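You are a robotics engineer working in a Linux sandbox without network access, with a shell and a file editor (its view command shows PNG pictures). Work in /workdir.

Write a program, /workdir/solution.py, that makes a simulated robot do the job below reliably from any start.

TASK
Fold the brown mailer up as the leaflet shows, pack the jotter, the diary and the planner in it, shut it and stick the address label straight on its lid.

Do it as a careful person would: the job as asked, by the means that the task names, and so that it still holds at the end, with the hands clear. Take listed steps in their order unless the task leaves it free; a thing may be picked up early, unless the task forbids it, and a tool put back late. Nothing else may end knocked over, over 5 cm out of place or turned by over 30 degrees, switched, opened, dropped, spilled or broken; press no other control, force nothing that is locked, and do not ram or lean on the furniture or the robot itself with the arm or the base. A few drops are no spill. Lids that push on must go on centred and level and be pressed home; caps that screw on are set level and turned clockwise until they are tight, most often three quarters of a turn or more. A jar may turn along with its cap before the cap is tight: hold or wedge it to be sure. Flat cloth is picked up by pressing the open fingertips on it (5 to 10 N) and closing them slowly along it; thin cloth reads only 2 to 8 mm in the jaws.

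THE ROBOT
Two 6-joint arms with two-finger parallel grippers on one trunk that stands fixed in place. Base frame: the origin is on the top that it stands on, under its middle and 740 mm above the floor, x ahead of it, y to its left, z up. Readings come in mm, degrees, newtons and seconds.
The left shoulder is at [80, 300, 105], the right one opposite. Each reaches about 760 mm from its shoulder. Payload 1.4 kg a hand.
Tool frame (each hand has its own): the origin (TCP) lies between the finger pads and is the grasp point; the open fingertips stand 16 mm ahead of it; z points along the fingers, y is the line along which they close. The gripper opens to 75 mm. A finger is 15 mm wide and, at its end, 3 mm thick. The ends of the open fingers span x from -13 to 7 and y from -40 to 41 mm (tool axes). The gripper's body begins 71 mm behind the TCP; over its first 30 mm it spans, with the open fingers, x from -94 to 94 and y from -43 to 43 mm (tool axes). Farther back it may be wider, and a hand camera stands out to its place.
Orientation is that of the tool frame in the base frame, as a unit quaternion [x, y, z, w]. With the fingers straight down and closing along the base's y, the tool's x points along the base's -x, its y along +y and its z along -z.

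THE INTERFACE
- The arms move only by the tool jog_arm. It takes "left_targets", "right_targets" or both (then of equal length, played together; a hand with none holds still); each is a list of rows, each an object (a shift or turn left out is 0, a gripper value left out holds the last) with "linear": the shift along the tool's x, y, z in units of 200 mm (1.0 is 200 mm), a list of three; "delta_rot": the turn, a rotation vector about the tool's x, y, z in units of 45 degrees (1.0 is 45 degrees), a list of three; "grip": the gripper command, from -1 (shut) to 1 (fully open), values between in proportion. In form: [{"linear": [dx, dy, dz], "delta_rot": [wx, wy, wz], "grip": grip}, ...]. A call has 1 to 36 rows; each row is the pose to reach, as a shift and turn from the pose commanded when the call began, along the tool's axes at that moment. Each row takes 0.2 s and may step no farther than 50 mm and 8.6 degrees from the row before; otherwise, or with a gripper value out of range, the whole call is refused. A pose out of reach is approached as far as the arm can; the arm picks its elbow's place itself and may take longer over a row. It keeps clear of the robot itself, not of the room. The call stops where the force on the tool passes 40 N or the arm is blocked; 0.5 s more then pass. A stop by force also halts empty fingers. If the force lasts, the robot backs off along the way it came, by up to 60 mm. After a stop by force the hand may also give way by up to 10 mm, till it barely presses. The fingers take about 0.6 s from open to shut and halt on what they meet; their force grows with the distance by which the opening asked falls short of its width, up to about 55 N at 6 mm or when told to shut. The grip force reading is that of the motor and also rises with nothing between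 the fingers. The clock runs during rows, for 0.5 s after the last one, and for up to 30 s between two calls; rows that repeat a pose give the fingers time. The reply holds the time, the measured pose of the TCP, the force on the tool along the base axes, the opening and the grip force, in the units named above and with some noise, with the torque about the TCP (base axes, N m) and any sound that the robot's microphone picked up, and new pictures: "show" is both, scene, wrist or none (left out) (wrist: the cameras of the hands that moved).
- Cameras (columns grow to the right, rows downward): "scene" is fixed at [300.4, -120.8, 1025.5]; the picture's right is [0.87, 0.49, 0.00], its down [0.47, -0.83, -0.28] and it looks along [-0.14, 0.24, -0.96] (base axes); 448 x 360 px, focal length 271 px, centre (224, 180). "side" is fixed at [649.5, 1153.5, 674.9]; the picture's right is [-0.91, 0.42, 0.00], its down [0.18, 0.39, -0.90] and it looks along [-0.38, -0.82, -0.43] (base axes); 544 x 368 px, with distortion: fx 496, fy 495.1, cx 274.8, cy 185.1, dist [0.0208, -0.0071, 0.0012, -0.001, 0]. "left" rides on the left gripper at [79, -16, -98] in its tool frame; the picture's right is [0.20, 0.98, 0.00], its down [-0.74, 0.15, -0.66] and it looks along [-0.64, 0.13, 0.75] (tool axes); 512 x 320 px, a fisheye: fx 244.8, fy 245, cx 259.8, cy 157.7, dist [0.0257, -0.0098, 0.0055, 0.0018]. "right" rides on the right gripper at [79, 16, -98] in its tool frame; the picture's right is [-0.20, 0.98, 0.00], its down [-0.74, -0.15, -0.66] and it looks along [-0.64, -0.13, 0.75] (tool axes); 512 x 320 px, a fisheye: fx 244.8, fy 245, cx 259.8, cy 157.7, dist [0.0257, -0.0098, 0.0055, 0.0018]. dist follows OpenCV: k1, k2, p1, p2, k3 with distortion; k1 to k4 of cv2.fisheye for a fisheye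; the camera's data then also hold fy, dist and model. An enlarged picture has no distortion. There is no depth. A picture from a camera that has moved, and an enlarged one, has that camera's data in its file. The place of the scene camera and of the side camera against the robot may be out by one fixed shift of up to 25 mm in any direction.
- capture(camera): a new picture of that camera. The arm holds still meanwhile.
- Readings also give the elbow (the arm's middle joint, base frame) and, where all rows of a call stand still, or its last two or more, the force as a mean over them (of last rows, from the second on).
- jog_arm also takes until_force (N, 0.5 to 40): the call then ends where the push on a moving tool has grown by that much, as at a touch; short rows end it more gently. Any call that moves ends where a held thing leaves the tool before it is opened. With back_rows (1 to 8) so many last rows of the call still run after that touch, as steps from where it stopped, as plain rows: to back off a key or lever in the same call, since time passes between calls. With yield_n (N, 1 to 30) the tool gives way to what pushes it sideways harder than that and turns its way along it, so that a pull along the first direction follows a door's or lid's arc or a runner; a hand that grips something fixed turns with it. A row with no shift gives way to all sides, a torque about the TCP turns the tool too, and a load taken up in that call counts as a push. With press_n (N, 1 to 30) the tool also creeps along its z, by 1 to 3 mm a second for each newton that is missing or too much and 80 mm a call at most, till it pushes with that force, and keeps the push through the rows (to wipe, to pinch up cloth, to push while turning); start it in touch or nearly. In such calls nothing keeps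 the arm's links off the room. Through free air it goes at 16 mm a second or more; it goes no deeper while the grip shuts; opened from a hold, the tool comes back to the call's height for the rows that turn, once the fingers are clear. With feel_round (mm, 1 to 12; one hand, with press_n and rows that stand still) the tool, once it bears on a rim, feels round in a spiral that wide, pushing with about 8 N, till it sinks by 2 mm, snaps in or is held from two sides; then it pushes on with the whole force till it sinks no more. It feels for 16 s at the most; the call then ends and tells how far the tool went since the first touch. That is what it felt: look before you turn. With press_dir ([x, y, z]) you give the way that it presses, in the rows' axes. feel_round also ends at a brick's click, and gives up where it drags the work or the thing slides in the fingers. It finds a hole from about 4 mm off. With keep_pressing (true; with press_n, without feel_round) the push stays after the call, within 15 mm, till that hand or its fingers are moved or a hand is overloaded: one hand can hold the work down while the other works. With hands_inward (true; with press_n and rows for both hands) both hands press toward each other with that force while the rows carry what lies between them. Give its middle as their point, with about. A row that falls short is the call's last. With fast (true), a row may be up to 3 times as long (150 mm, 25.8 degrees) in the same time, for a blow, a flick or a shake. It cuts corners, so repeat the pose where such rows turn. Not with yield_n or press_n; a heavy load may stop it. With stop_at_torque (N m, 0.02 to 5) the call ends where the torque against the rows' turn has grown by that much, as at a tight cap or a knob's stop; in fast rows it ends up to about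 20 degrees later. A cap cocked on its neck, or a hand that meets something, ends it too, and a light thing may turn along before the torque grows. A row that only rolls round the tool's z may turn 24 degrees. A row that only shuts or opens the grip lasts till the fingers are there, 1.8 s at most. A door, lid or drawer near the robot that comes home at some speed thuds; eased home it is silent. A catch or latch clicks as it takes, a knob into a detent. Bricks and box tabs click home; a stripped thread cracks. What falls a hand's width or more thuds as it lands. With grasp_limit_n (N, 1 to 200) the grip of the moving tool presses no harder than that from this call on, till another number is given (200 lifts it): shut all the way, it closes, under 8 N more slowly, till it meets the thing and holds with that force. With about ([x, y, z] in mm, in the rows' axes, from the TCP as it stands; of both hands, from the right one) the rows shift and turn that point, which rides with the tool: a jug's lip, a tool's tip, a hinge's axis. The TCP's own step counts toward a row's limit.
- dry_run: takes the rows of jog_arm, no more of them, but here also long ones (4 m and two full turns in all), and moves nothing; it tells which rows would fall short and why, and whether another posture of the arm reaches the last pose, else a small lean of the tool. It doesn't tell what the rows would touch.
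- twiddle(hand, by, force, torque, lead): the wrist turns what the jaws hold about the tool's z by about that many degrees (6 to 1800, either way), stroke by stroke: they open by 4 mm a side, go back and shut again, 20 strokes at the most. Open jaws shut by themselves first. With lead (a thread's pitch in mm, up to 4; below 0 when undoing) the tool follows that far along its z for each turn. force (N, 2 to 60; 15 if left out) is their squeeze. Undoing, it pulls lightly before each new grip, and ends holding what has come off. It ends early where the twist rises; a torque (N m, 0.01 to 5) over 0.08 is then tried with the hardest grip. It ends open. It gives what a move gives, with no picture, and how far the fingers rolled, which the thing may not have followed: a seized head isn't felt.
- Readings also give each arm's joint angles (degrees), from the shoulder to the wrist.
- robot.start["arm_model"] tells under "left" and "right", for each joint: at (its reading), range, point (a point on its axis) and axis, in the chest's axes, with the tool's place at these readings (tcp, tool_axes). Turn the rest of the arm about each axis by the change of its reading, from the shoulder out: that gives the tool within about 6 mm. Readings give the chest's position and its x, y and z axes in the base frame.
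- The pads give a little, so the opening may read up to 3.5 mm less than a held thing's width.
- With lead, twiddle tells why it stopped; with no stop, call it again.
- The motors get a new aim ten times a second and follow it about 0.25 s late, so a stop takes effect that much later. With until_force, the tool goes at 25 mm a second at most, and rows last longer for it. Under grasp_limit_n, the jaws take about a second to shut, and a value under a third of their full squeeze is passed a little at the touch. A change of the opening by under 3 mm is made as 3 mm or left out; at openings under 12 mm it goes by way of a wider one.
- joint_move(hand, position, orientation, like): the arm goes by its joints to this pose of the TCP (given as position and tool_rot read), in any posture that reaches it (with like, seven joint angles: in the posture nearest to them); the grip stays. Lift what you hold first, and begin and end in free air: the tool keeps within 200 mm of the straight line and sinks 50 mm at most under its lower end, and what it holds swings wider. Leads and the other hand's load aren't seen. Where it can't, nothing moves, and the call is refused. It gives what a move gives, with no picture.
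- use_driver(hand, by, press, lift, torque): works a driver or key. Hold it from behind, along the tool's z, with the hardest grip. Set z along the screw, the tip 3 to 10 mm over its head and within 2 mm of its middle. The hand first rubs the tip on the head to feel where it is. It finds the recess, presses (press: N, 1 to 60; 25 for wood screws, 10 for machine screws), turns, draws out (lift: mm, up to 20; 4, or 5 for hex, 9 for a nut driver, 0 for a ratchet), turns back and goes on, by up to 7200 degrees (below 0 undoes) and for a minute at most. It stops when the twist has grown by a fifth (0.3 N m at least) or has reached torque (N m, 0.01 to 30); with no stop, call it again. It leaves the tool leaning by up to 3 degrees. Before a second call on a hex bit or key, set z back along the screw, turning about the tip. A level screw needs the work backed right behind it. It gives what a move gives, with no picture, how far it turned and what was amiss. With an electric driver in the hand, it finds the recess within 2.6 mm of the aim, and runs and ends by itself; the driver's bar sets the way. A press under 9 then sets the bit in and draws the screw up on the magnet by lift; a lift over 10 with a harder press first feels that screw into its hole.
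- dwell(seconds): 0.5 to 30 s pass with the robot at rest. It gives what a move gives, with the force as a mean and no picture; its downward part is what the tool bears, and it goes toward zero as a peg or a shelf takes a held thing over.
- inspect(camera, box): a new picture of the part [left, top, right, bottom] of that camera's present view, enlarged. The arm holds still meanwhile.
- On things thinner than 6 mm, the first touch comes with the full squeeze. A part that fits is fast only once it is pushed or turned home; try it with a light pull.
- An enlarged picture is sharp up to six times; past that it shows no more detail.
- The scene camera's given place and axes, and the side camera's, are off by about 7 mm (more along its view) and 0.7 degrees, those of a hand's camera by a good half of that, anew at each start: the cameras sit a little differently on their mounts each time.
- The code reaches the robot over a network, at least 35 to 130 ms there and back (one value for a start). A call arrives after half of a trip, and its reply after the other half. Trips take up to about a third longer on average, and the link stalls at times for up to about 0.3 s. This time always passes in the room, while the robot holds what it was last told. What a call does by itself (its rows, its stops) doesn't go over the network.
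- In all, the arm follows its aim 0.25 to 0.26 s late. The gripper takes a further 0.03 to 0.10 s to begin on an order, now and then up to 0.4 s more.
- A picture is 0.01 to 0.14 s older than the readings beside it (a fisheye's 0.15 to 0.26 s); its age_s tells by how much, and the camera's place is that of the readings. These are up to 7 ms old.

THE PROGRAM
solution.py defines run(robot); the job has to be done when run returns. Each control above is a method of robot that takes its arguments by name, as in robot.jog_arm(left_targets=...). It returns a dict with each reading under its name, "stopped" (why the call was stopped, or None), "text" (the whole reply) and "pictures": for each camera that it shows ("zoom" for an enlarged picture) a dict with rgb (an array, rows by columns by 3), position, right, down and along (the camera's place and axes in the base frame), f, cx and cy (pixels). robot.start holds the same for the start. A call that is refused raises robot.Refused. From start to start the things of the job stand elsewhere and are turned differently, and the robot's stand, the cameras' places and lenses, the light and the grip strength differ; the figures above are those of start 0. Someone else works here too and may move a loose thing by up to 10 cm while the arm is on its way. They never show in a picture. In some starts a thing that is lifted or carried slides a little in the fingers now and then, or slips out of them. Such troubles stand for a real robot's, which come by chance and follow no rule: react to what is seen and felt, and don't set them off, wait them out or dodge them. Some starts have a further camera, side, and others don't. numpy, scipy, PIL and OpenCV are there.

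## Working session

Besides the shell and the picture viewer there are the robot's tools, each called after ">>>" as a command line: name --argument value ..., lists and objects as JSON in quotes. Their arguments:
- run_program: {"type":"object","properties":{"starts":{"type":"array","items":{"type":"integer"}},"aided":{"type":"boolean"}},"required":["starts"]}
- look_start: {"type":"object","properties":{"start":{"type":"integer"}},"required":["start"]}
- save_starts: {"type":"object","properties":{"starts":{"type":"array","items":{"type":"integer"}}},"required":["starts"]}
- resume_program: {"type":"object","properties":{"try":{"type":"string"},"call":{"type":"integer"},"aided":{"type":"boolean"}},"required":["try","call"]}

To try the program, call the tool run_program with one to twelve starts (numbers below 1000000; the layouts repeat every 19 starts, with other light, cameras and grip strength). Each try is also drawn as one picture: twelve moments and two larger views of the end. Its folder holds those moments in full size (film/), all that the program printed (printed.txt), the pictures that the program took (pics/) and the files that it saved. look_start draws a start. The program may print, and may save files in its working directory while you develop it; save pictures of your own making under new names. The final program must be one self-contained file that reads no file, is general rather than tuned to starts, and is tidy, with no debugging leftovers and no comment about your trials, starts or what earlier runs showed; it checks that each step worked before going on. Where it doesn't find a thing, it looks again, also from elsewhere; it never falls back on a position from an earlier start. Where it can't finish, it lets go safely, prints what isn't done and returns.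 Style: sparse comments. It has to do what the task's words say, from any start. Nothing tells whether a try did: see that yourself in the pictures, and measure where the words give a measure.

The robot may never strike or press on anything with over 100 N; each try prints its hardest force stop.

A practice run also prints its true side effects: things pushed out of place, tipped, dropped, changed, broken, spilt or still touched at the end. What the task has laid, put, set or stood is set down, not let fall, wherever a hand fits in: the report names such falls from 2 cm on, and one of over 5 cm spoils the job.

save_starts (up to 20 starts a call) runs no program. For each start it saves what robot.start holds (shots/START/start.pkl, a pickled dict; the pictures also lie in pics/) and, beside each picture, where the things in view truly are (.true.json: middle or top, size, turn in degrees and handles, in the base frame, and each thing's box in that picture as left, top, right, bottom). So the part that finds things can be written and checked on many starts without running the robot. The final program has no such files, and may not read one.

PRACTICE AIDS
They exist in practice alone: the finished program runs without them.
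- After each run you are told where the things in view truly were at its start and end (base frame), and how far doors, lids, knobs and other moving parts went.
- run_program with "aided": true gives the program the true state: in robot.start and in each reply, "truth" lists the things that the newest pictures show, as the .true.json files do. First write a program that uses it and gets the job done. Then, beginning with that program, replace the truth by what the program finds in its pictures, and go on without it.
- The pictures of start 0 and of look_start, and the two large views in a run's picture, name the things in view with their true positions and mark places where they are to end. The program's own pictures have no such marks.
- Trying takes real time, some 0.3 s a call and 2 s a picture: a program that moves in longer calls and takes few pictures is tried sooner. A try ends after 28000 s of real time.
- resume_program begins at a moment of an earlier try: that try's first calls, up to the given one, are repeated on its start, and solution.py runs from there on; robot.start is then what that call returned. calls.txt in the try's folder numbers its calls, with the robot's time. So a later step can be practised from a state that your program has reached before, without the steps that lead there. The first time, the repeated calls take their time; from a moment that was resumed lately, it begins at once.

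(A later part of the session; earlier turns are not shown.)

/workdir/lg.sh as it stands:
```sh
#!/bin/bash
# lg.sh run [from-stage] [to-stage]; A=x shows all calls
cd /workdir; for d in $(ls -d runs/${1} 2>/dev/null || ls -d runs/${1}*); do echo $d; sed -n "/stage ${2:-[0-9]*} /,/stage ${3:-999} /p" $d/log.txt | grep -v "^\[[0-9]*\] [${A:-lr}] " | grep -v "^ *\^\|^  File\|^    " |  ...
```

```bash
cd /workdir; sed -n 1,340p src/job.py
```

```text
SIGN = {1: '+', -1: '-'}
LOCKED = {'outer': 90, 'top': 81, 'inner': 98, 'front ear': 90, 'back ear': 90}
LABEL_PLACE = flat_pose(0, 0, 180, 65.5)


def panel(M, name, **folds):
    return panel_poses(M, folds)[name]


def level(M):
    return flat_pose(*M[:2, 3], yaw_of(M))


def label_pinch(az, dip, height=0.0):
    return tip_at((33, -18, height), toward(az, 90 - dip, 90), (-2, 0, 10))


def pinching(G):
    return [shift(G @ pose((0, 0, -33)), (0, 0, 8)), G @ pose((0, 0, -28)), G]


def laying(L, az):
    """The hand above the label's place, down on it, and drawn out from under it."""
    G, ahead = L @ label_pinch(az, 28, 9), L[:3, :3] @ rot(EZ, az) @ EX
    return [shift(G, reach * ahead + (0, 0, up)) for reach, up in ((2, 30), (2, 0), (-28, 3))]


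class Job(Rig):
    def __init__(self, robot):
        super().__init__(robot)
        self.M, self.folds, self.creases, self.filled, self.view = None, {}, set(), False, None
        self.edge, self.books, self.drawn, self.clutter, self.label, self.pinch, self.slid = None, {}, [], [], None, None, None
        self.hold, self.held, self.jaws, self.borne = None, None, 60, 0

    def solids(self, low=True, mailer=True):
        """What the arms keep clear of: the post, the leaflet stands, the bench's other things and the work itself."""
        I, edge = np.eye(4), self.edge or 420
        out = [post((0, 0), 30, 1500), post((0, 0), 48, 100), block(pose((-72, 0, 0), rot(EY, -25)), (-400, 0), (-900, 900), -40, 400),
               block(I, (edge - 215 if self.edge else 130, edge - 185), (-900, -338), 0, 205)]
        if low:
            out += [block(I, (-400, edge), (-900, 900), -40, 0), block(I, (-400, edge), (-900, -170), 0, 35)]
        if self.label is None:
            out.append(block(I, (-400, edge), (390, 900), 0, 80))
        else:
            out.append(block(self.label, (-103, 17), FEEDER[2:], -75, 0))
        out += [block(T, (-27, 27), (-43, 43), 0, 16) for T in self.books.values()] + [post(p, 22, 36) for p in self.clutter]
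        if mailer and self.M is not None:
            out += [prism(T, PANELS[name][3], 0, CARD) for name, T in panel_poses(self.M, self.folds).items()]
        return out

    def room(self, arm, path, opening, low=True, mailer=False):
        """How far a path keeps from the joints' limits and from the solids."""
        q, margin = arm.solve(path)
        return min(2 * margin.min(), arm.clearance(q, self.solids(low, mailer), opening, alone=not low).min())

    def rest(self, arm):
        G = pose((470, 540, 190), toward(30, 35)) if arm is self.left else pose((500, -270, 190), toward(4, 35))
        if gap(arm.T, G)[0] > 25:
            arm.travel(G)

    def wait(self, seconds):
        self.call('dwell', seconds=seconds)

    def picture(self, border):
        view = self.eyes.scene(np.vstack([apply(T, CORNERS[name]) for name, T in panel_poses(self.M, self.folds).items()]), border)
        view.card = card_mask(view, self.M, self.folds, self.filled)
        return view

    def look(self, *free, far=False, tilted=False):
        """Finds the mailer anew, from farther and with the arms out of the way if need be. The creases named may have turned far."""
        loose = {**dict.fromkeys(free, 12), **dict.fromkeys(sorted(self.creases - set(free)), 3)}
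        loose, fits = {name: spread for name, spread in loose.items() if name in self.creases}, []

        def fit(wide):
            slack = ((60, 60) if wide else (15, 15)) + ((2, 2, 3) if tilted else (0, 0, 0)) + (15 if wide else 6,)
            view = self.picture(130 if wide else 25)
            return *fit_mailer(view, self.M if tilted else level(self.M), self.folds, slack, loose), view

        for wide in (far, True, True):
            fits.append(fit(wide))
            if fits[-1][0] < 0.2:
                break
            for arm in self.arms if wide else ():
                if not arm.bears:
                    self.rest(arm)
        best = min(fits, key=lambda found: found[0])
        if best[0] > (0.45 if self.left.bears else 0.35):
            raise Trouble('the mailer does not look as it should')
        _, self.M, self.folds, self.view = best
        if far or best is not fits[0]:
            _, self.M, self.folds, self.view = fit(False)
        if 'lid' in self.creases:
            self.folds['lid'] = np.clip(self.folds['lid'], -13, 3)
        if self.left.bears:
            self.left.goal = shift(self.left.goal, (self.left.T - self.left.goal)[:3, 3] * (1, 1, 0))

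    def in_place(self):
        """Whether the mailer still lies where it was seen."""
        view = self.picture(40)
        miss, (less, M, _) = misfit(view, self.M, self.folds), fit_mailer(view, self.M, self.folds, (15, 15, 0, 0, 0, 6), {})
        self.note('in place', miss * 100, less * 100, gap(M, self.M)[0])
        return miss < 0.4 and (miss < less + 0.05 or gap(M, self.M)[0] < 9)

    def approach(self, arm, place, width):
        """Takes the hand to place(), and follows if the mailer is moved meanwhile."""
        for _ in range(4):
            arm.travel(arm.eased(place()), width)
            if self.in_place():
                return
            self.rest(arm)
            self.look(far=True)
        raise Trouble('the mailer does not stay in place')

    def survey(self):
        """Finds the blank, then learns from it how far the arms and cameras are out."""
        for _ in range(3):
            self.rest(self.left)
            self.find_blank()
            if self.calibrate():
                return
        raise Trouble('the blank is not to be seen')

    def calibrate(self):
        """False if the blank was not seen well, or was moved meanwhile."""
        eyes = self.eyes
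        view = eyes.scene(apply(self.M, [(x, y, 0) for x in (-297, 124) for y in (-236, 236)]), 10)
        M = self.M
        scene = refine(view, lambda u: (nudged(view.T, u * SCENE_ERRORS), M, {}), np.zeros(6), (12, 8, 4, 3))[1]
        sights, u = [], np.zeros(43)
        for arm in self.arms:
            for G in eyes.viewpoints(arm, M[:3, 3], 8):
                try:
                    arm.travel(G)
                except Trouble:
                    continue
                seen = eyes.hand(arm)

                def state(v):
                    return nudged(seen.T, v * (15, 15, 15, 4, 4, 4)), M, {}

                edges = refine(seen, state, align(seen, state, 6))[1]
                if edges.good > max(70, 0.7 * edges.expected):
                    sights.append(edges)
            self.rest(arm)
        M, before = self.M, refine(view, lambda u: (view.T, M @ flat_pose(*u * 9), {}), np.zeros(3))[0] * 9
        view = self.picture(10)
        _, after, _ = fit_mailer(view, M, {}, (15, 15, 0, 0, 0, 6), {})
        self.note('moved', gap(after, M @ flat_pose(*before)), misfit(view, after, {}) * 100)
        if max(gap(after, M @ flat_pose(*before))) > 2.5 or misfit(view, after, {}) > 0.2 or len(sights) < 8:
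            return False
        u, self.M = eyes.adjust(M, scene, sights, u)
        for arm in self.arms:
            arm.goal = arm.T
        for e in sights:
            e.view.T = eyes.camera(e.view.arm, e.view.q)
        self.edge = eyes.table_edge([e.view for e in sights])
        self.note('calibration', len(sights), self.edge)
        return True

    def find_blank(self):
        view = self.eyes.scene()
        best = None
        for yaw in (-25, 0, 25):
            def state(u):
                return view.T, flat_pose(*(vec(230, 170, yaw) + u * (80, 80, 20))), {}
            u, edges = refine(view, state, align(view, state, 3, (10, 4)), (6, 4))
            if best is None or edges.good > best[0]:
                best = edges.good, state(u)[1]
        self.M = best[1]

    def spot(self, view, name, near, reach, least):
        return spot_book(view, name, near, reach, least, [T for other, T in self.books.items() if other != name])

    def find_book(self, name):
        """Looks over the whole bench: from above, then through each hand."""
        def views():
            yield self.eyes.scene([(x, y, 0) for x in (-40, 390) for y in (-520, 160)])
            for arm in self.arms:
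                self.rest(arm)
            yield self.eyes.scene()
            yield from self.eyes.peer(self.right, [(self.edge - 60, -380, 0), (200, -200, 0), (70, -130, 0)])
            self.rest(self.right)
            yield from self.eyes.peer(self.left, [(260, 100, 0), (70, 120, 0)])

        for view in views():
            T = self.spot(view, name, flat_pose(170, -90, 0), 440, 0.35)
            self.note('find', name, spot_book.score, self.book_error(name, T))
            if T is not None and -70 < T[0, 3] < self.edge + 20:
                self.books[name] = T
                return
        raise Trouble(f'the {name} is not to be seen')

    def book_grasp(self, name, berth, arms):
        """An arm and its pose across the book, upright and central if that may be. None if no hand fits."""
        T, ways = self.books.pop(name), []
        for arm, az, lean, along in product(arms, (90, -90), (0, 15, -15, 30, -30), (0, 18, -18)):
            G = T @ tip_at((0, along, 3 + abs(lean) / 10), toward(az, lean))
            room = self.room(arm, [G, arm.eased(shift(G, (0, 0, 60)))], 75, False, self.filled)
            cost = 25 * (lean != 0) + abs(lean) / 3 + abs(along) / 4 + abs(arm.solve(G)[0][5]) / 30 + 45 * (arm is self.left)
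            if room > berth:
                ways.append((min(room, 14) * 3 - cost, arm, G))
        self.books[name] = T
        return max(ways, key=lambda way: way[0])[1:] if ways else None

    def draw_out(self, name):
        """Where no fingers fit beside the book, their tips on its cover draw it into the open."""
        T, ways = self.books.pop(name), []
        fixtures, clutter = [post((0, 0), 50, 20)] + self.feet, [post(p, 30, 36) for p in self.clutter + [(0, 0)]]
        if self.filled:
            clutter.append(block(self.M, (-70, 70), (-108, 108), 0, 66))
        for aside in (0, 30, -30, 60, -60, 90, -90):
            way = 80 * rot(EZ, aside) @ unit(vec(200, -60, 0) - T[:3, 3])
            if T[0, 3] + way[0] > self.edge - 25:
                continue
            swept = np.vstack([moved(shift(T, t * way), BOOK_BALLS) for t in (0.5, 0.75, 1)])
            free = min(solid_gaps(fixtures, swept[:len(BOOK_BALLS)]).min(), 3 * solid_gaps(clutter, swept).min())
            for arm, y, az, (lean, roll) in product(self.arms, (0, -22, 22, -33, 33), range(0, 360, 30), [(0, 0), *product((25, 45), (0, 90, -90))]):
                G = tip_at(apply(T, (0, y, BOOK[2] + 2 + lean / 8)), toward(az, lean, roll))
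                path = [arm.eased(shift(G, (0, 0, 30)))] + [shift(G, t * way) for t in np.linspace(0, 1, 5)]
                if arm.solve(path)[1].min() > 1:
                    room = self.room(arm, path, 14, False, self.filled)
                    cost = abs(y) / 8 + abs(aside) / 10 + lean / 3 + 10 * sum(np.all(gap(G, P) < vec(15, 35)) for P in self.drawn)
                    ways.append((min(room, 12) + 2 * min(room - 5, 0) + min(free, 0) - cost, arm, [G, shift(G, way)]))
        self.books[name] = T
        if not ways:
            raise Trouble(f'the {name} is out of reach')
        _, arm, path = max(ways, key=lambda way: way[0])
        self.drawn.append(path[0])
        self.rest(arm.other)
        with suppress(Trouble):
            self.stroke(arm, path, 14, 6)
            self.books[name] = shift(T, 0.8 * (path[1] - path[0])[:3, 3])

    def view_book(self, name):
        was = self.books[name]
        arm = self.right if was[1, 3] < 40 else self.left
        self.rest(arm.other)
        for view in self.eyes.peer(arm, [was[:3, 3]]):
            T = self.spot(view, name, was, 90, 0.45)
            self.note('view', name, spot_book.score, self.book_error(name, T))
            self.books[name] = was if T is None else T

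    def sight_book(self, name, berth):
        """Brings a hand over the book, and makes sure through its camera that the book is still there."""
        doubt = 0
        for _ in range(12):
            if name not in self.books:
                self.find_book(name)
            grasp = self.book_grasp(name, berth + doubt, self.arms)
            if not grasp:
                self.view_book(name)
                if not self.book_grasp(name, berth + doubt, self.arms):
                    self.draw_out(name)
                continue
            arm, G = grasp
            self.rest(arm.other)
            arm.travel(arm.eased(shift(G, (0, 0, 60))), 75)
            was = self.books.pop(name)
            T = self.spot(self.eyes.hand(arm), name, was, 130, 0.55)
            self.note('sight', name, spot_book.score, T is not None and (inv(was) @ T)[:2, 3], self.book_error(name, T))
            if T is not None:
                self.books[name] = T @ flat_pose(0, 0, 180 * round(yaw_of(inv(was) @ T) / 180))
                grasp = self.book_grasp(name, berth, [arm])
                if gap(was, T)[0] < 30:
                    if grasp:
                        return grasp
                    doubt += 5
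        raise Trouble(f'the {name} is not to be found under the hand')

    def carry_path(self, arm, G, end, height, approach):
        """A low way over the table that keeps its distance and rises to the height; the last stretch comes along the approach, unturned."""
        turn = (arm.solve(end)[0] - arm.solve(G)[0]) @ (arm.kin.sign[0], 0, 0, 0, 0, arm.kin.sign[2])
        turn += wrap(yaw_of(end @ inv(G)) - turn)
        first, last, solids, ways = G[:2, 3], end[:2, 3] - approach, self.solids() + [post(p, 22, 90) for p in self.clutter], []
        for via in [(first + last) / 2] + [vec(x, y) for x in (140, 190, 240, 290) for y in range(-330, 151, 80)]:
            legs = np.linalg.norm(via - first), np.linalg.norm(last - via)
            path = [arm.eased(pose((*p, 19 + np.interp(np.linalg.norm(p - end[:2, 3]), (200, 300), (height, 45))), rot(EZ, turn * t) @ G[:3, :3]))
                    for p, t in ((first, 0), (via, legs[0] / (sum(legs) + 1)), (last, 1), (end[:2, 3], 1))]
            q, margin = arm.solve(stepped(path[:3], 25, 12))
            room = np.minimum(arm.clearance(q, solids, BOOK[0]), 25)
            ways.append((min(margin.min(), 3) * 50 + room.min() * 20 + room.mean() * 10 - sum(legs), path))
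        return max(ways, key=lambda way: way[0])[1]

    def carry_book(self, name, arm, G, target, height, approach=(0, 0), ready=lambda: True):
        """False if the book was missed, lost on the way, or brought back."""
        hold = inv(self.books.pop(name)) @ G
        end = max((target @ flat_pose(0, 0, a) @ hold for a in (0, 180)),
                  key=lambda P: min(self.room(arm, [P, arm.eased(shift(P, (0, 0, height)))], 60, False), 14) - abs(arm.solve(P)[0][5]) / 30)
        arm.travel(arm.eased(shift(G, (0, 0, 45))))
        path = [G]
        try:
            arm.line(G, step=6)
            if arm.T[2, 3] < G[2, 3] + 6 and abs(arm.grip(0) - BOOK[0]) < 5:
                arm.load, arm.bears = moved(inv(hold), BOOK_BALLS), True
                path += stepped([G, *self.carry_path(arm, G, end, height, approach)], 15, 6)
                arm.follow(path[1:], hold=1)
                arm.settle()
                if not ready():
                    raise Trouble('the place has moved')
                arm.line(end, step=7)
                if arm.opening > 45:
                    self.books[name] = target
        except Trouble:
            if arm.bears and arm.opening > 45:
                arm.back_along(path)
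        arm.load, arm.bears = arm.load[:0], False
        arm.grip(60 if name in self.books else min(75, arm.opening + 15))
        arm.line(arm.eased(shift(arm.goal, (0, 0, max(0, height + 19 - arm.goal[2, 3])))))
        return name in self.books

    def park(self, name):
        """Lays the book aside, at the right; the left hand passes on what only it can reach."""
        spot = flat_pose(self.edge - 48, -226 - 96 * list(COVERS).index(name), 0)
        for berth in (9, 9, 15, 15, 15, 15):
            arm, G = self.sight_book(name, berth)
            if self.carry_book(name, arm, G, spot if arm is self.right else flat_pose(210, -50, 45), 45) and arm is self.right:
                return
        raise Trouble(f'the {name} cannot be moved')

    def find_clutter(self):
        """Something small and dark may stand where the books are carried."""
        middle = flat_pose(self.edge - 150, -275, 0, 17)

        def views():
            self.right.travel(pose((290, 30, 170), toward(55, 25)))
            yield self.eyes.scene([middle[:3, 3]], 150, 15)
            yield from self.eyes.peer(self.right, [middle[:3, 3]])

        for view in views():
            dark, T = match(view, -view.light, middle, (-12, 12, -12, 12), [(-36, 36, -36, 36)], 90, [0], 3, 9)
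            self.note('clutter', dark, T is not None and T[:2, 3], self.thing('spare roller') and apply(self.gauge, self.thing('spare roller')['centre']))
            if dark > 0.5:
                return self.clutter.append(T[:3, 3])

    def clear_table(self):
        for name in COVERS:
            self.find_book(name)
        self.find_clutter()
        for name in sorted(COVERS, key=lambda name: -self.books[name][0, 3]):
```

```bash
cd /workdir; sed -n 340,700p src/job.py
```

```text
        for name in sorted(COVERS, key=lambda name: -self.books[name][0, 3]):
            self.park(name)
        self.rest(self.right)

    def stroke(self, arm, path, width, force):
        """Moves the fingertips along the table, pressing."""
        arm.travel(arm.eased(shift(path[0], (0, 0, 30))), width)
        try:
            arm.line(path[0], step=10)
            arm.follow([path[0]] * 5 + stepped(path, 8, 3), hold=2, press_n=force, press_dir=(-path[0][2, :3]).tolist())
            away = vec(0, 0, 35)
        except Trouble:
            away = (path[0] - arm.T)[:3, 3] / 2 + (0, 0, 35)
        arm.told, arm.goal = arm.shown, arm.T
        arm.line(arm.eased(shift(arm.T, away)))

    def slide_blank(self):
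        """Turns the flat blank by its edge and draws it forward until the front wall juts over the table's edge."""
        for _ in range(20):
            self.look(far=True)
            M, turn = self.M, wrap(-22 - yaw_of(self.M))
            side = -np.sign(turn)
            if abs(turn) > 5:
                way = vec(self.edge - 25 - apply(M, (68, -205, 0))[0], 150 - M[1, 3], 0)
            else:
                way = vec(self.edge + 34, 37, 0) - apply(M, (124, -72, 0))
            if abs(turn) > 5 and -15 < way[0] < 60 and abs(way[1]) < 80:
                path, turn = [pose(apply(M, (side * 68, -205, 17)), toward(60, 0))], np.clip(turn, -24, 24)
                for t in np.linspace(0, 1, 8):
                    path.append(shift(path[-1], -side * (16 + abs(turn) / 0.18) / 8 * rot(EZ, t * turn) @ M[:3, 0]))
                self.rest(self.left)
                self.stroke(self.right, path, 0, 2)
                self.rest(self.right)
            elif abs(way[0]) > 5 or abs(way[1]) > 20:
                way[1] *= abs(way[1]) > 12
                far = np.linalg.norm(way)
                way *= (min(1.15 * far, 120) + min(19, 10 + far)) / far
                spots = [pose(apply(M, (x, y, CARD + 17)), toward(0, 0, roll)) for y in (0, -35, -70) for x in (-15, 20) for roll in (90, -90)]
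                G = max(spots, key=lambda G: min(self.room(self.left, [G, shift(G, way)], 75, False), 15))
                self.stroke(self.left, [G, shift(G, way)], 75, 11)
            else:
                return self.rest(self.left)
        raise Trouble('the blank does not follow the fingers')

    def raise_front(self):
        arm, hold = self.right, pose((112, -72, CARD / 2), aim(rot(EZ, 133) @ EX, y=EZ))

        def at(a):
            return shift(panel(self.M, 'front', front=a) @ hold, (0, 0, min(4, a / 15)))

        for _ in range(3):
            self.slide_blank()
            first = max(25, round(self.folds.get('front', 0)))
            arm.travel(at(first) @ pose((0, 0, -45)), 75)
            if self.in_place():
                arm.line(at(first), step=10)
                if arm.grip(0) > 1:
                    arm.follow([at(a) for a in range(first + 5, 121, 5)], hold=15)
                    arm.follow([at(a) for a in range(115, 69, -5)])
                    self.folds['front'] = 63
                    self.creases |= {'front', 'front ear+', 'front ear-'}
                arm.grip(50)
                arm.withdraw()
            self.rest(arm)
            self.look('front')
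            if self.folds.get('front', 0) > 45:
                return
        raise Trouble('the front wall does not stay up')

    def take_front(self, y, lean, angle):
        """The left hand takes the front wall from above; self.held is its pose on that wall."""
        arm, self.hold = self.left, (y, lean, angle)
        if arm.bears:
            self.let_go()
            self.look()
        self.held = pose((104, y, CARD / 2), aim(rot(EZ, 180 + np.sign(y) * lean) @ EX, x=np.sign(y) * EY))

        def slack():
            return (self.holder_pose(self.M) - self.holder_pose(self.M, angle))[:3, 3] * (1, 1, 0)

        def grasp():
            return shift(self.holder_pose(self.M, angle), slack())

        for _ in range(3):
            self.M = level(self.M)
            self.approach(arm, lambda: grasp() @ pose((0, 0, -55)), self.jaws)
            with suppress(Trouble):
                arm.line(grasp(), step=10)
                if 1 < arm.grip(0) < 8:
                    self.M, self.folds['front'], self.borne, arm.bears = shift(self.M, slack()), angle, 0, True
                    return
            self.let_go()
            self.rest(arm)
            self.look('front')
        raise Trouble('the front wall is not between the fingers')

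    def holder_pose(self, M, angle=None):
        return panel(M, 'front', front=self.folds['front'] if angle is None else angle) @ self.held

    def move_box(self, *goals, lift=2):
        """Moves the box by its front wall, and takes that again if it slips."""
        arm = self.left
        for _ in range(3):
            if not arm.bears:
                self.take_front(*self.hold)
            path, hand = stepped([self.M, *goals], 10, 4), inv(self.M) @ shift(arm.goal, (0, 0, self.borne))
            try:
                arm.follow([shift(M @ hand, (0, 0, lift)) for M in path] + [path[-1] @ hand], hold=1)
                self.M, self.borne = goals[-1], 0
                return
            except Trouble:
                if arm.opening > 1:
                    raise
            self.M = level(arm.T @ inv(hand))
            self.let_go()
            self.look(far=True)
            goals = path[int(np.argmin([sum(gap(M, self.M)) for M in path])):]
        raise Trouble('the box keeps slipping')

    def let_go(self):
        self.left.bears = False
        self.left.grip(self.jaws - 8)
        self.left.withdraw(55)

    def set_front(self):
        self.take_front(45, 12, 80)
        self.move_box(flat_pose(352, 138, 0))
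        self.left.follow([shift(self.holder_pose(self.M, a), (0, 0, 2)) for a in range(85, 156, 5)])
        self.wait(25)
        self.left.follow([self.holder_pose(self.M, a) for a in range(150, 89, -5)])
        self.folds.update({'front': 90, 'front ear+': -14, 'front ear-': -14})

    def pinch_panel(self, arm, place, width, run, *free, **how):
        for _ in range(3):
            self.look(*free, **how)
            with suppress(Trouble):
                arm.travel(place() @ pose((0, 0, -run)), width)
                arm.line(place(), step=10)
                if arm.grip(0) > 1:
                    return
                arm.grip(width)
                arm.withdraw(run)
            self.rest(arm)
            width = 70
        raise Trouble('the card is not between the fingers')

    def raise_back(self):
        arm, M = self.right, self.M
        self.move_box(M @ hinge(vec(0, 236, 0), -EX, 20), lift=0)
        self.M, self.folds['front'] = shift(self.M @ hinge(vec(59, 0, 0), EY, -6), (0, 0, -4)), 84
        hold = pose((-103, -133, CARD / 2), aim(rot(EZ, 67) @ EX, x=EX))
        self.pinch_panel(arm, lambda: panel(self.M, 'back ear-', **self.folds) @ hold, 55, 32, tilted=True)
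        self.let_go()
        self.left.travel(pose((220, 720, 230), toward(70, 35)))

        def box(t, pitch):
            return M @ flat_pose(-72 * t, -6 - 12 * t, -12 * t) @ hinge(vec(59, 0, 0), EY, pitch)

        def at(a, t, pitch):
            return panel(box(t, pitch), 'back ear-', **{'back': a, 'back ear-': np.interp(a, (122, 165), (0, -36))}) @ hold

        arm.line(at(0, 0, 34), step=8, turn=4)
        arm.follow([at(a, min(1, a / 70), np.interp(a, (0, 90), (34, 22))) for a in range(5, 166, 4)], hold=3)
        self.wait(30)
        arm.follow([at(a, 1, np.interp(a, (90, 120), (6, 22))) for a in range(160, 89, -5)], hold=1)
        arm.grip(40)
        arm.withdraw()
        self.M = M @ flat_pose(-80, -13, -6)
        self.folds.update(front=87, back=85, lid=-6)
        self.creases |= {'back', 'lid', 'back ear-', 'back ear+'}
        self.rest(arm)
        self.look('back', 'lid', 'front')
        if min(self.folds['back'], self.folds['front']) < 70:
            raise Trouble('the front and back walls do not stay up')
        self.folds.update(back=84, lid=self.folds['lid'] + self.folds['back'] - 84)
        self.creases.remove('back')

    def hold_for(self, s):
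        self.rest(self.right)
        self.take_front(*(78, 22, 86) if s < 0 else (-68, 22, 89))
        if s < 0:
            self.move_box(flat_pose(275, 145, 5))
        else:
            tip = hinge(vec(0, -100, 0), EX, 4)
            self.move_box(self.M @ tip, flat_pose(290, 110, -100) @ tip, flat_pose(305, 110, -150) @ tip,
                          flat_pose(275, 160, 168) @ tip, flat_pose(275, 160, 168))
        self.bear_down()
        self.look()

    def bear_down(self):
        self.left.settle()
        self.left.line(shift(self.left.goal, (0, 0, self.borne - 2)))
        self.borne = 2

    def regrip(self, angle):
        """The wall turns a little between the pads whenever they bear the box."""
        self.left.grip(30)
        self.look('front', 'outer-', 'outer+')
        self.M, self.folds['front'], self.borne = level(self.M), angle, 0
        self.left.line(self.holder_pose(self.M))
        self.left.settle()
        self.left.grip(0)
        self.bear_down()

    def fold_ear(self, s, end):
        arm, name = self.right, f'{end} ear{SIGN[s]}'
        x, first, last = (-99, vec(80, 60, 70), vec(135, 50, 20)) if end == 'back' else (95, vec(95, 45, 0), vec(62, 50, -12))
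        wall = self.folds[end]

        def at(a):
            az, lean, roll = first + (last - first) * max(a, 0) / 165
            folds = {name: a, end: np.interp(a, (90, 160), (wall, min(wall, 68) if end == 'back' and s < 0 else wall - 2))}
            p = apply(panel(self.M, name, **folds), (x, s * 136, -4))
            return tip_at(p, self.M[:3, :3] @ toward(-s * az, lean, -s * roll))

        if not self.left.bears:
            self.hold_for(s)
        arm.travel(at(-30) @ pose((0, 0, -50)), 0)
        arm.line(at(-30), step=10)
        if arm.lag > 9:
            raise Trouble('the finger does not get behind an ear')
        arm.follow([at(a) for a in range(-22, 169, 10)])
        followed = arm.lag < 18
        self.wait(20 if followed else 0.5)
        arm.follow([at(a) for a in range(155, 49, -15)])
        arm.withdraw(70)
        if followed:
            self.folds.update({name: 97, end: min(wall, 68) if end == 'back' and s < 0 else wall})
            self.look()
        folded, straight = (misfit(self.view, self.M, {**self.folds, name: a}) for a in (92, -8))
        self.note('ear', 1000 * (straight - folded))
        if not followed or straight < folded - 0.005:
            self.folds[name] = -8
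            raise Trouble('an ear does not fold in')

    def right_back(self, s):
        """Folding its ear has pushed the back wall outward: a push on the wing sets it upright again."""
        arm = self.right

        def at(a, off):
            p = apply(panel(self.M, 'back', back=a), (-190, s * 122, -off))
            return tip_at(p, self.M[:3, :3] @ (toward(70, 50, 45) if s < 0 else toward(-90, 62, 45)))

        self.move_box(flat_pose(275, 145, 5) if s < 0 else flat_pose(275, 150, 170))
        self.look()
        start = at(self.folds['back'] - 8, 9)
        arm.travel(start @ pose((0, 0, -45)), 0)
        arm.line(start, at(80, 3), at(97, 3), step=10, hold=3)
        arm.line(at(76, 9), at(76, 9) @ pose((0, 0, -45)))
        self.folds['back'] = 85 if s < 0 else 90
        if s < 0:
            self.rest(arm)
            self.move_box(flat_pose(265, 155, -35))
        self.regrip(90)

    def raise_flap(self, s):
        """The left hand tips the box so that the right fingers get under the side flap and lift it."""
        arm, name, M = self.right, 'outer' + SIGN[s], flat_pose(275, 145, 5) if s < 0 else flat_pose(275, 160, 182)

        def at(u, z, lean):
            return M @ tip_at((0, s * (98 + u), z), rot(EX, -s * lean) @ aim(-EZ, x=s * EX))

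        arc = [at(105 * math.cos(a), 105 * math.sin(a), 60 - 6 * a) for a in np.radians(range(23, 96, 6))]
        self.creases.add(name)
        for more in (0, 3, 6):
            self.move_box(M, M @ hinge(vec(0, -s * (236 if s < 0 else 100), 0), s * EX, more + (11 if s < 0 else 14)))
            arm.travel(at(170, 60, 58), 0)
            arm.line(at(165, 36, 58), at(100, 34, 58), step=10)
            self.move_box(M, lift=0)
            arm.follow(arc, hold=15)
            arm.follow(arc[:1:-2] + [at(125, 80, 58)])
            self.folds[name] = 46
            self.rest(arm)
            self.look(name)
            self.note('flap', misfit(self.view, self.M, self.folds) * 100, misfit(self.view, self.M, {**self.folds, name: 3}) * 100)
            if self.folds[name] > 20 and misfit(self.view, self.M, self.folds) < misfit(self.view, self.M, {**self.folds, name: 3}):
                return
            self.folds[name] = 3
            self.regrip(self.folds['front'])
        raise Trouble('the side flap does not stay up')

    def roll_side(self, s):
        self.look()
        arm, M, tag = self.right, level(self.M), SIGN[s]

        def at(u, z, lean, width):
            R = rot(EX, -s * lean) @ rot(EY, np.interp(lean, (15, 58), (19, 30))) @ aim(-EZ, x=EX)
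            return M @ tip_at((6, s * (98 + u), z), R, (-2, -s * np.sign(R[1, 1]) * width / 2, 16))

        def rolled(phi):
            c, n = math.cos(math.radians(phi)), math.sin(math.radians(phi))
            inner = vec(-6.5 * phi / 180, 66.8) + np.interp(phi, (40, 150), (30, 44)) * vec(-n, c) + 1.5 * vec(c, n)
            span = inner - vec(1.5, np.interp(phi, (45, 90, 135, 180), (45, 42, 33, 22.8)))
            width = float(np.linalg.norm(span))
            return at(*inner, min(58, heading(span * (-1, 1))), width), width

        arc = [at(105 * math.cos(a), 105 * math.sin(a), 58 - 5 * a, 0) for a in np.radians(range(35, 96, 6))]
        arm.travel(arc[0], 0)
        arm.follow(arc, hold=1)
        self.folds['outer' + tag], self.heard = 88, ''
        widths = [10, 20, 30, 40, 50, 52, 52]
        arm.follow([at(-9, 104 - w / 8, 50 + w / 8, w) for w in widths], widths)
        for first, squeeze in ((20, 12), (165, 17), (145, 12), (165, 20), (110, 12), (145, 17), (110, 20)):
            with suppress(Trouble):
                arm.follow(*zip(*map(rolled, range(first, 181, 5))), grasp_limit_n=200)
                arm.grip(0)
                arm.grip(0, grasp_limit_n=squeeze, hold=3)
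                arm.line(shift(arm.goal, (0, 0, -18)), step=2, hold=1)
            arm.grip(20, grasp_limit_n=200)
            if self.heard.count('click') > 1:
                break
        else:
            raise Trouble('the tabs of a side wall do not click home')
        self.folds.update({name + tag: angle for name, angle in LOCKED.items()}, front=89, back=88 if s < 0 else 90)
        self.creases -= {name + tag for name in LOCKED} | ({'front'} if s > 0 else set())
        arm.line(shift(arm.goal, (0, 0, 88)))
        self.let_go()
        self.rest(arm)
        self.look('lid')

    def set_for_packing(self):
        self.jaws, self.filled = 29, True
        self.take_front(-70, 15, 89)
        self.move_box(flat_pose(275, 80, -155))
        self.let_go()
        self.rest(self.left)

    def pack(self, name, layer):
        def place():
            self.rest(self.right)
            self.look('lid')
            return level(self.M) @ flat_pose(3, 0, 0, CARD + BOOK[2] * layer + 1)

        P = place()
        for _ in range(7):
            if name not in self.books:
                self.find_book(name)
            if np.all(np.abs(apply(inv(P) @ self.books[name], BOOK_BALLS[:, :3]))[:, :2] < (50, 85)):
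                return self.books.pop(name)
            arm, G = self.sight_book(name, 5)
            if arm is self.left or G[2, 2] > -0.99:
                self.park(name)
                continue
            felt = self.carry_book(name, arm, G, P, 85, -55 * P[:2, 0], self.in_place)
            P = place()
            T = self.spot(self.eyes.scene([P[:3, 3]], 250), name, P, 60, 0.6 if felt else 0.45)
            self.note('packed', name, spot_book.score, T is not None and where(inv(P) @ T))
            if felt or T is not None:
                self.books[name] = P if T is None else T
        raise Trouble(f'the {name} is not packed')

    def fold_tuck(self):
        arm = self.right
        self.rest(arm)
        self.look()
        self.take_front(-70, 15, 89)
        self.move_box(flat_pose(275, 150, 152))
        self.bear_down()

        def at(a, lid):
            K = crease_frame(self.M, {**self.folds, 'lid': lid}, 'tuck')
```

```bash
cd /workdir; sed -n 700,1001p src/job.py; cat src/main.py
```

```text
            K = crease_frame(self.M, {**self.folds, 'lid': lid}, 'tuck')
            return K @ pose(R=rot(EZ, a)) @ pose((38, 0, 73), rot(EY, -85) @ aim(-EX, y=EY))

        self.pinch_panel(arm, lambda: at(0, self.folds['lid']), 50, 45, 'lid')
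        lid = self.folds['lid']
        arm.follow([at(a, np.interp(a, (60, 130), (lid, -24))) for a in range(5, 136, 5)])
        self.wait(15)
        arm.follow([at(a, np.interp(a, (80, 130), (6, -24))) for a in range(130, 79, -5)])
        arm.grip(30)
        arm.withdraw(50)
        self.folds.update(tuck=77, lid=-2)

    def squeeze(self, s):
        """One finger brings the wing round, the other backs the lid, until the two lie flat on each other."""
        arm, name = self.right, 'wing' + SIGN[s]

        def at(a, give=0.0):
            r = np.interp(a, (60, 170), (reach, 32))
            tip = rot(EZ, a) @ vec(r, -1.5, 0)
            span = tip + vec(np.interp(a, (45, 90, 135, 180), (22, 25, 32, r)), 1.5, 0)
            width, lean = min(float(np.linalg.norm(span)), 68), min(42 if s > 0 else 56, 90 - heading(span))
            R = rot(EZ, -lean) @ rot(EY, 5 if s > 0 else -9) @ aim(-EX, y=s * EY)
            return crease_frame(self.M, self.folds, name) @ tip_at(tip + (0, give, -s * 180), R, (-2, s * width / 2, 16)), width

        def sweep(angles, give, **how):
            arm.follow(*map(list, zip(*(at(a, np.interp(a, (0, 20, 50, 105), (0, give, give, 0))) for a in angles))), **how)

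        for reach, give in ((43, 12), (40, 9), (45, 15)):
            self.look()
            G, width = at(-22)
            arm.travel(G @ pose((0, 0, -45)), width)
            arm.line(G, step=10)
            sweep(range(-22, 66, 5), give, hold=1)
            sweep(range(65, 176, 5), give, hold=2)
            folded = 3.7 < arm.grip(0) < 11
            self.wait(25 if folded else 0.5)
            sweep(range(170, 69, -10), 0, hold=1)
            arm.withdraw(60)
            if folded:
                self.folds[name] = 104
                return
            self.rest(arm)
        raise Trouble('a wing of the lid does not fold')

    def fold_wing(self, s):
        self.rest(self.right)
        if s > 0:
            self.take_front(1, 0, 89)
            self.move_box(flat_pose(280, 140, 135))
        else:
            self.move_box(flat_pose(290, 130, 75), flat_pose(275, 145, 10))
        self.bear_down()
        self.squeeze(s)

    def set_for_closing(self):
        self.rest(self.right)
        self.move_box(flat_pose(292, 150, 25))
        self.let_go()
        self.rest(self.left)

    def swing_lid(self):
        """One finger swings the lid down while the other keeps the tuck bent in."""
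        arm, rest = self.left, np.clip(self.folds['lid'], -6, 3)

        def at(lid, tuck=114, width=None):
            K = crease_frame(self.M, {**self.folds, 'lid': lid}, 'tuck')
            lean = np.interp(lid, (5, 68, 78, 96), (30, 41, 66, 100)) + 0.42 * (114 - tuck)
            tip, out = vec(0.25 * (114 - tuck) - 36, -1.5, 0), rot(EZ, tuck) @ -EY
            width = width or (1.5 - out @ tip) / (out @ rot(EZ, -lean) @ EY)
            tip -= np.interp(tuck, (66, 85), (0, 6)) * np.interp(lid, (50, 70), (1, 0.3)) * rot(EZ, -25) @ EX
            return K @ tip_at(tip, rot(EZ, -lean) @ rot(EY, -33) @ aim(-EX, y=EY), (-2, -width / 2, 16)), width

        def play(steps, **how):
            arm.follow(*map(list, zip(*steps)), **how)

        if self.folds['lid'] < 30:
            self.approach(arm, lambda: at(rest - 3, 64, 75)[0] @ pose((0, 0, -40)), 75)
            arm.line(at(rest - 3, 64, 75)[0], step=10)
            play([at(rest + (a - 66) / 5, a) for a in range(66, 115, 3)], hold=1)
            play(map(at, [*range(12, 69, 3), *range(68, 79, 2)]))
        else:
            self.approach(arm, lambda: shift(at(80, width=46)[0], (0, 0, 65)), 46)
        play([at(a, width=46) for a in range(80, 97, 2)], hold=3)
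        self.wait(20)
        arm.line(shift(arm.goal, (0, 0, 15)), step=3)
        arm.line(shift(arm.goal, (0, 0, 50)), step=8)

    def shut(self):
        self.look()
        for _ in range(4):
            self.swing_lid()
            self.folds.update(lid=91, tuck=88)
            self.creases.clear()
            self.rest(self.left)
            self.look()
            lid = self.lid_angle()
            self.note('lid', lid)
            if lid > 83:
                return
            self.folds.update(lid=lid, tuck=76)
            if lid < 30:
                self.take_front(1, 0, 89)
                self.set_for_closing()
                self.look()
        raise Trouble('the lid does not stay shut')

    def lid_angle(self):
        """Seen through the right hand's camera, from low down."""
        views = list(self.eyes.peer(self.right, [self.M[:3, 3] + (0, 0, 60)], (66, 76), 10))
        self.rest(self.right)
        fits = [fit_mailer(view, self.M, {**self.folds, 'lid': lid}, (3, 3, 1.5, 0, 0, 1), {'lid': 12}) for view in views for lid in (91, 65, 10)]
        if not fits:
            raise Trouble('the lid is not to be seen')
        return min(fits, key=lambda fit: fit[0])[2]['lid']

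    def find_label(self):
        arm = self.left

        def views():
            bench = [(x, y, 75) for x in (-40, 390) for y in (370, 700)]
            for G in pose((330, 170, 210), toward(-25, 30)), pose((420, 250, 190), toward(-8, 30)):
                arm.travel(G)
                yield self.eyes.scene(bench, margin=25)
            yield from self.eyes.peer(arm, [(250, 500, 75), (120, 580, 75)])

        for view in views():
            T = spot_label(view, flat_pose(190, 560, 0, 75), 210, 60, [FEEDER], 0.5)
            if T is not None:
                self.label = T
                closer = spot_label(self.eyes.scene([T[:3, 3]], 90), T, 12, 6, [FEEDER], 0.5)
                self.label = T if closer is None else closer
                self.note('label', spot_label.score, self.label_error())
                return
        raise Trouble('the label is not to be seen')

    def label_grasp(self):
        """A pinch of the label's free corner, flat and square if that may be: the fingers' azimuth and dip, and their opening."""
        def worth(az, dip, width):
            G = self.label @ label_pinch(az, dip)
            return min(self.room(self.left, [*pinching(G), shift(G, (0, 0, 70))], width), 4) * 10 - dip - 2 * abs(az - 87)

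        return max(((az, dip, 24 + dip ** 2 / 170) for az in (85, 90) for dip in range(10, 62, 3)), key=lambda p: worth(*p))

    def turn_box(self):
        """Pushes the shut box round to where the left hand can lay the label on it."""
        self.find_label()
        arm, az = self.left, self.label_grasp()[0]

        def turned(a):
            return level(self.M) @ hinge(vec(0, -113 * np.sign(a), 0), EZ, a)

        def worth(a):
            q, margin = arm.solve(laying(turned(a) @ LABEL_PLACE, az))
            return min(2 * margin.min(), arm.clearance(q, self.solids(True, False), 12).min() + 10, 20) - abs(a) / 5

        for _ in range(5):
            self.look()
            turn = max(range(-60, 61, 3), key=worth)
            self.note('turn', turn, worth(turn), worth(0))
            if worth(0) > worth(turn) - 4:
                return
            places = [level(self.M) @ flat_pose(16, 0, 0)] + [turned(a) for a in np.linspace(0, turn + 3 * np.sign(turn), 8)]
            ways = [[T @ tip_at((64, np.sign(turn) * 80, 45), toward(180, 12, roll)) for T in places] for roll in (90, 135, 180, -135, -90)]
            path = max(ways, key=lambda way: self.room(arm, way + [shift(way[-1], (0, 0, 45))], 0))
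            arm.travel(arm.eased(shift(path[0], (0, 0, 45))), 0)
            arm.line(*path, step=8, hold=2)
            self.M = places[-1]
            away = shift(path[-1], 14 * self.M[:3, 0])
            arm.line(away, arm.eased(shift(away, (0, 0, 50))))

    def pinch_label(self):
        arm, sure = self.left, False
        for _ in range(4):
            was, (self.pinch, dip, width) = self.label, self.label_grasp()
            G = was @ label_pinch(self.pinch, dip)
            self.note('pinch', self.pinch, dip)
            arm.travel(shift(G, (0, 0, 70)), width)
            T = spot_label(self.eyes.hand(arm), was, 30, 12, [FEEDER], 0.4)
            self.note('label close', spot_label.score, T is not None and where(inv(was) @ T))
            if sure or T is not None and gap(was, T)[0] < 21:
                arm.travel(pinching(G)[0])
                arm.line(*pinching(G)[1:], step=8)
                arm.settle()
                arm.grip(0)
                arm.line(shift(G, (0, 0, 20)), step=3)
                return arm.line(shift(G, 20 * was[:3, 0] + (0, 0, 70)), step=5)
            self.find_label()
            sure = gap(was, self.label)[0] < 6
        raise Trouble('the label is not to be found under the hand')

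    def held_label(self):
        """Where the label lies against its proper place in the left hand, or None if it is not seen there."""
        near = self.left.T @ inv(label_pinch(self.pinch, 0))
        T = spot_label(self.eyes.scene([near[:3, 3]], 90), near, 14, 12, [], 0.3)
        self.note('held label', spot_label.score, T is not None and where(inv(near) @ T))
        if T is not None:
            return inv(near) @ T if np.any(gap(near, T) > vec(9, 3.5)) else np.eye(4)

    def fetch_label(self):
        """Brings the label over the lid."""
        arm = self.left
        for _ in range(3):
            if self.pinch is None:
                self.pinch_label()
            self.look()
            self.approach(arm, lambda: level(self.M) @ LABEL_PLACE @ label_pinch(self.pinch, 28, 45), None)
            arm.settle()
            self.slid = self.held_label()
            if self.slid is not None:
                return
            self.find_label()
            self.pinch = None
        raise Trouble('the label does not come off its feeder')

    def dab(self, arm, P, **how):
        arm.line(arm.goal, shift(P, (0, 0, 7)), shift(P, (0, 0, 1)), step=8)
        arm.follow([arm.goal] * 6, press_n=5, **how)
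        arm.told = arm.shown

    def lay_label(self):
        """The right fingertips hold the label down while the left finger slides out from under it."""
        arm, other, L = self.left, self.right, level(self.M) @ LABEL_PLACE
        if self.pinch is None:
            return
        above, G, clear = laying(L @ inv(self.slid), self.pinch)
        arm.line(above)
        arm.settle()
        arm.line(G, step=4)
        ways = [tip_at(apply(L, (-12, 12, 0)), toward(a, lean, roll)) for a in range(60, 151, 15) for lean in (15, 30) for roll in (0, 45)]
        P = max(ways, key=lambda P: self.room(other, [P, P @ pose((0, 0, -35))], 0))
        other.travel(P @ pose((0, 0, -40)), 0)
        self.dab(other, P, keep_pressing=True)
        self.pinch = None
        with suppress(Trouble):
            arm.line(shift(G, (0, 0, 3)), width=12, hold=3)
            arm.line(clear, step=3)
        with suppress(Trouble):
            arm.line(shift(arm.goal, (0, 0, 40)))
        other.line(shift(P, (0, 0, 30)))
        self.rest(other)
        self.rest(arm)

    def press_label(self):
        self.look()
        L = level(self.M) @ LABEL_PLACE
        places = [apply(L, (x, y * (-1) ** i, 0)) for i, x in enumerate(np.linspace(-34, 34, 5)) for y in (24, 8, -8, -24)]
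        ways = [(arm, [tip_at(p, toward(az, lean)) for p in places]) for lean in (0, 15, 30) for arm in self.arms for az in range(-90, 91, 30)]
        arm, spots = max(ways, key=lambda way: min(self.room(way[0], way[1] + [shift(P, (0, 0, 35)) for P in way[1]], 0, False), 12))
        arm.travel(shift(spots[0], (0, 0, 35)), 0)
        for P in spots:
            self.dab(arm, P)
            arm.goal = shift(P, (0, 0, 7))
        arm.line(shift(arm.goal, (0, 0, 35)))

    def check_label(self):
        for arm in self.arms:
            self.rest(arm)
        self.look()
        L = level(self.M) @ LABEL_PLACE
        T = spot_label(self.view, L, 40, 30, [], 0.25)
        self.note('stuck', spot_label.score, T is not None and where(inv(L) @ T))
        if T is None or np.any(gap(L, T) > vec(25, 8)):
            raise Trouble('the label does not lie straight on the lid')

    def free(self, arm):
        arm.bears, arm.load = False, arm.load[:0]
        with suppress(Trouble):
            arm.grip(min(75, arm.opening + 20))
            arm.withdraw(40)
        with suppress(Trouble):
            self.rest(arm)

    def attempt(self, step, *args):
        """After a trouble the hands are freed, except one that still holds the mailer or the label, and the step begins anew."""
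        for tries_left in (2, 1, 0):
            try:
                return step(*args)
            except Trouble as trouble:
                self.note('TROUBLE', str(trouble)[:200])
                if not tries_left:
                    raise
            self.free(self.right)
            if not (self.pinch or self.left.bears and self.left.opening > 1):
                self.free(self.left)
            if self.edge:
                with suppress(Trouble):
                    self.look(far=True)

    def plan(self):
        """The parts of the job, each with its steps."""
        def side(s):
            return [(self.hold_for, s), (self.fold_ear, s, 'back'), (self.fold_ear, s, 'front'),
                    (self.raise_flap, s), (self.right_back, s), (self.roll_side, s)]

        return {
            'making room for the blank': [(self.survey,), (self.clear_table,)],
            'raising the front and back walls': [(self.raise_front,), (self.set_front,), (self.raise_back,)],
            'folding the side walls': side(-1) + side(1),
            'packing the books': [(self.set_for_packing,)] + [(self.pack, name, layer) for layer, name in enumerate(COVERS)],
            'shutting the lid': [(self.fold_tuck,), (self.fold_wing, 1), (self.fold_wing, -1), (self.set_for_closing,), (self.shut,)],
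            'sticking the label on': [(self.turn_box,), (self.fetch_label,), (self.lay_label,), (self.press_label,), (self.check_label,)],
        }
def run(robot):
    job = Job(robot)
    todo = job.plan()
    try:
        for part, steps in list(todo.items()):
            for step in steps:
                job.attempt(*step)
            del todo[part]
        print('The mailer is folded, packed, shut and labelled.')
    except Exception as trouble:
        print(f'Stopped: {trouble}. Not done: {", ".join(todo)}.')
        job.free(job.right)
        job.free(job.left)
```

```bash
cd /workdir; N=200 W=200 ./lg.sh 086_start146 17 99 | head -120
```

```text
runs/086_start146
[273] stage 17 set_for_packing 23:19:59
[276] in place 8.58 8.50 0.1
[284] stage 18 pack['jotter', 0] 23:20:09
[285] look (272,82,0) -155 f=90 b=89 l=-3 w+=80 | m7 err (-0,1,-0) -0 
[288] sight jotter 0.80 [1.5, 0.0] (3,-1,0) -180
[294] in place 87.28 18.80 79.4
[299] look (244,155,1) -154 t-0,-1 b=90 | m6 err (0,1,-1) -0 t0,1 
[300] packed jotter 0.0 False
[301] find jotter 0.71 (3,-4,0) -180
[304] sight jotter 0.80 [0.0, -1.5] (3,-2,0) -180
[310] in place 10.07 9.84 0.6
[316] look (242,153,0) -158 b=90 l=-4 | m5 err (0,-0,-0) 0 
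[317] packed jotter 0.83 (0,2,0) 2
[317] stage 19 pack['diary', 1] 23:20:47
[318] look (242,153,0) -158 b=90 l=-4 | m6 err (-0,-0,-0) 0 
[321] sight diary 0.86 [1.0, 2.5] (4,-0,0) -180
[328] in place 9.88 9.48 0.8
[334] look (230,144,0) -161 b=90 l=-3 | m7 err (-0,0,-1) 0 
[335] packed diary 0.12 False
[336] find diary 0.86 (3,-3,0) -180
[339] sight diary 0.84 [-1.0, -2.5] (4,-1,0) -180
[348] in place 46.45 11.72 34.0
[354] look (218,176,1) -160 t0,1 b=90 l=-4 | m6 err (-0,1,-1) 1 t-0,-1 
[355] packed diary 0.12 False
[356] find diary 0.85 (3,-3,0) -180
[359] sight diary 0.83 [-1.0, -2.5] (4,-0,0) -180
[366] in place 10.36 9.96 0.8
[372] look (218,176,1) -160 t0,1 b=90 l=-4 | m6 err (-0,1,-1) 1 t-0,-1 
[373] packed diary 0.12 False
[374] find diary 0.84 (3,-3,0) -180
[377] sight diary 0.83 [0.0, -3.0] (3,-0,0) -178
[385] in place 10.45 10.07 1.0
[391] look (218,176,1) -160 t0,1 b=90 l=-4 | m6 err (-0,1,-1) 1 t-0,-1 
[392] packed diary 0.12 False
[393] find diary 0.83 (3,-2,0) -180
[396] sight diary 0.84 [-1.0, -4.0] (4,2,0) -178
[403] in place 10.52 10.13 0.9
[409] look (218,176,1) -160 t0,1 b=90 l=-4 | m6 err (-0,1,-1) 1 t-0,-1 
[410] packed diary 0.12 False
[411] find diary 0.82 (2,-3,0) -180
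[414] sight diary 0.83 [-1.0, -2.5] (3,-1,0) -180
[421] in place 10.42 10.02 0.8
[427] look (218,176,1) -160 t0,1 b=90 l=-4 | m6 err (-0,1,-1) 1 t-0,-1 
[428] packed diary 0.12 False
[429] find diary 0.82 (3,-2,0) -180
[432] sight diary 0.84 [-1.0, -1.5] (4,-0,0) -178
[439] in place 10.46 10.05 1.0
[445] look (218,176,1) -160 t0,1 b=90 l=-4 | m6 err (-0,1,-1) 1 t-0,-1 
[446] packed diary 0.12 False
[446] TROUBLE the diary is not packed
[455] look (218,176,1) -160 t0,1 b=90 l=-4 | m6 err (-0,1,-1) 1 t-0,-1 
[456] look (218,176,1) -160 t0,1 b=90 l=-4 | m6 err (-0,1,-1) 1 t-0,-1 
[457] find diary 0.82 (2,-3,0) -180
[459] sight diary 0.84 [-1.0, -2.5] (3,-0,0) -180
[466] in place 10.47 9.98 0.9
[472] look (218,176,1) -160 t0,1 b=90 l=-4 | m6 err (-0,1,-1) 1 t-0,-1 
[473] packed diary 0.12 False
[474] find diary 0.81 (3,-3,0) -180
[477] sight diary 0.83 [-1.0, -2.5] (4,-0,0) -180
[484] in place 10.38 9.98 0.9
[490] look (218,176,1) -160 t0,1 b=90 l=-4 | m6 err (-0,1,-1) 1 t-0,-1 
[491] packed diary 0.12 False
[492] find diary 0.78 (2,-2,0) -180
[495] sight diary 0.83 [-1.0, -2.5] (3,0,0) -180
[502] in place 10.47 10.04 0.9
[508] look (218,176,1) -160 t0,1 b=90 l=-4 | m6 err (-0,1,-1) 1 t-0,-1 
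[509] packed diary 0.12 False
[510] find diary 0.78 (2,-2,0) -180
[513] sight diary 0.82 [-2.5, -1.5] (4,-1,0) -178
[521] in place 61.82 11.10 53.7
[527] look (196,223,0) -156 b=90 l=-2 | m5 err (-1,-0,-0) -0 
[528] packed diary 0.10 False
[529] find diary 0.78 (3,-1,0) 177
[532] sight diary 0.84 [0.0, -1.5] (3,0,0) 179
[540] look (196,223,0) -156 b=90 l=-2 | m5 err (-1,-0,-0) 0 
[541] packed diary 0.10 False
[542] find diary 0.78 (3,-3,0) 179
[545] sight diary 0.82 [0.0, -2.5] (3,-0,0) 179
[553] look (196,223,0) -156 b=90 l=-2 | m5 err (-1,-0,-0) 0 
[554] packed diary 0.10 False
[555] find diary 0.78 (3,-3,0) -180
[558] sight diary 0.83 [-1.0, -2.5] (4,-0,0) -180
[566] look (196,223,0) -156 b=90 l=-2 | m5 err (-1,-0,-0) 0 
[567] packed diary 0.10 False
[567] TROUBLE the diary is not packed
[575] look (196,223,0) -156 b=90 l=-2 | m5 err (-1,-0,-0) 0 
[576] look (196,223,0) -156 b=90 l=-2 | m5 err (-1,-0,-0) 0 
[577] find diary 0.77 (4,-2,0) 178
[579] sight diary 0.84 [-0.7, -3.3] (5,1,0) -178
[587] look (196,223,0) -156 b=90 l=-2 | m5 err (-1,-0,-0) 0 
[588] packed diary 0.10 False
[589] find diary 0.79 (3,-1,0) 179
[592] sight diary 0.84 [-1.5, -1.5] (4,0,0) -179
[601] look (196,223,0) -156 b=90 l=-2 | m5 err (-1,-0,-0) 0 
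[602] packed diary 0.10 False
[603] find diary 0.79 (3,-2,0) 179
[606] sight diary 0.82 [-0.0, -1.5] (3,-1,0) -179
[614] look (196,223,0) -156 b=90 l=-2 | m5 err (-1,-0,-0) 0 
[615] packed diary 0.10 False
[616] find diary 0.80 (3,-3,0) 178
[619] sight diary 0.84 [-0.4, -4.8] (4,2,0) -180
[628] look (196,223,0) -156 b=90 l=-2 | m5 err (-1,-0,-0) 0 
[629] packed diary 0.10 False
[630] find diary 0.80 (3,-3,0) 178
[633] sight diary 0.84 [-0.7, -3.3] (4,0,0) -180
[643] look (196,223,0) -156 b=90 l=-2 | m5 err (-1,-0,-0) 0 
[644] packed diary 0.10 False
[645] find diary 0.80 (4,-3,0) 178
[648] sight diary 0.83 [0.8, -3.0] (3,0,0) -178
[657] look (196,223,0) -156 b=90 l=-2 | m5 err (-1,-0,-0) 0 
[658] packed diary 0.10 False
[659] find diary 0.80 (2,-3,0) 179
[662] sight diary 0.81 [-1.0, -1.5] (3,-1,0) 179
[670] look (196,223,0) -156 b=90 l=-2 | m5 err (-1,-0,-0) 0 
[671] packed diary 0.10 False
[671] TROUBLE the diary is not packed
[671] Traceback (most recent call last):
<run_path>.Trouble: the diary is not packed
 23:26:41
```

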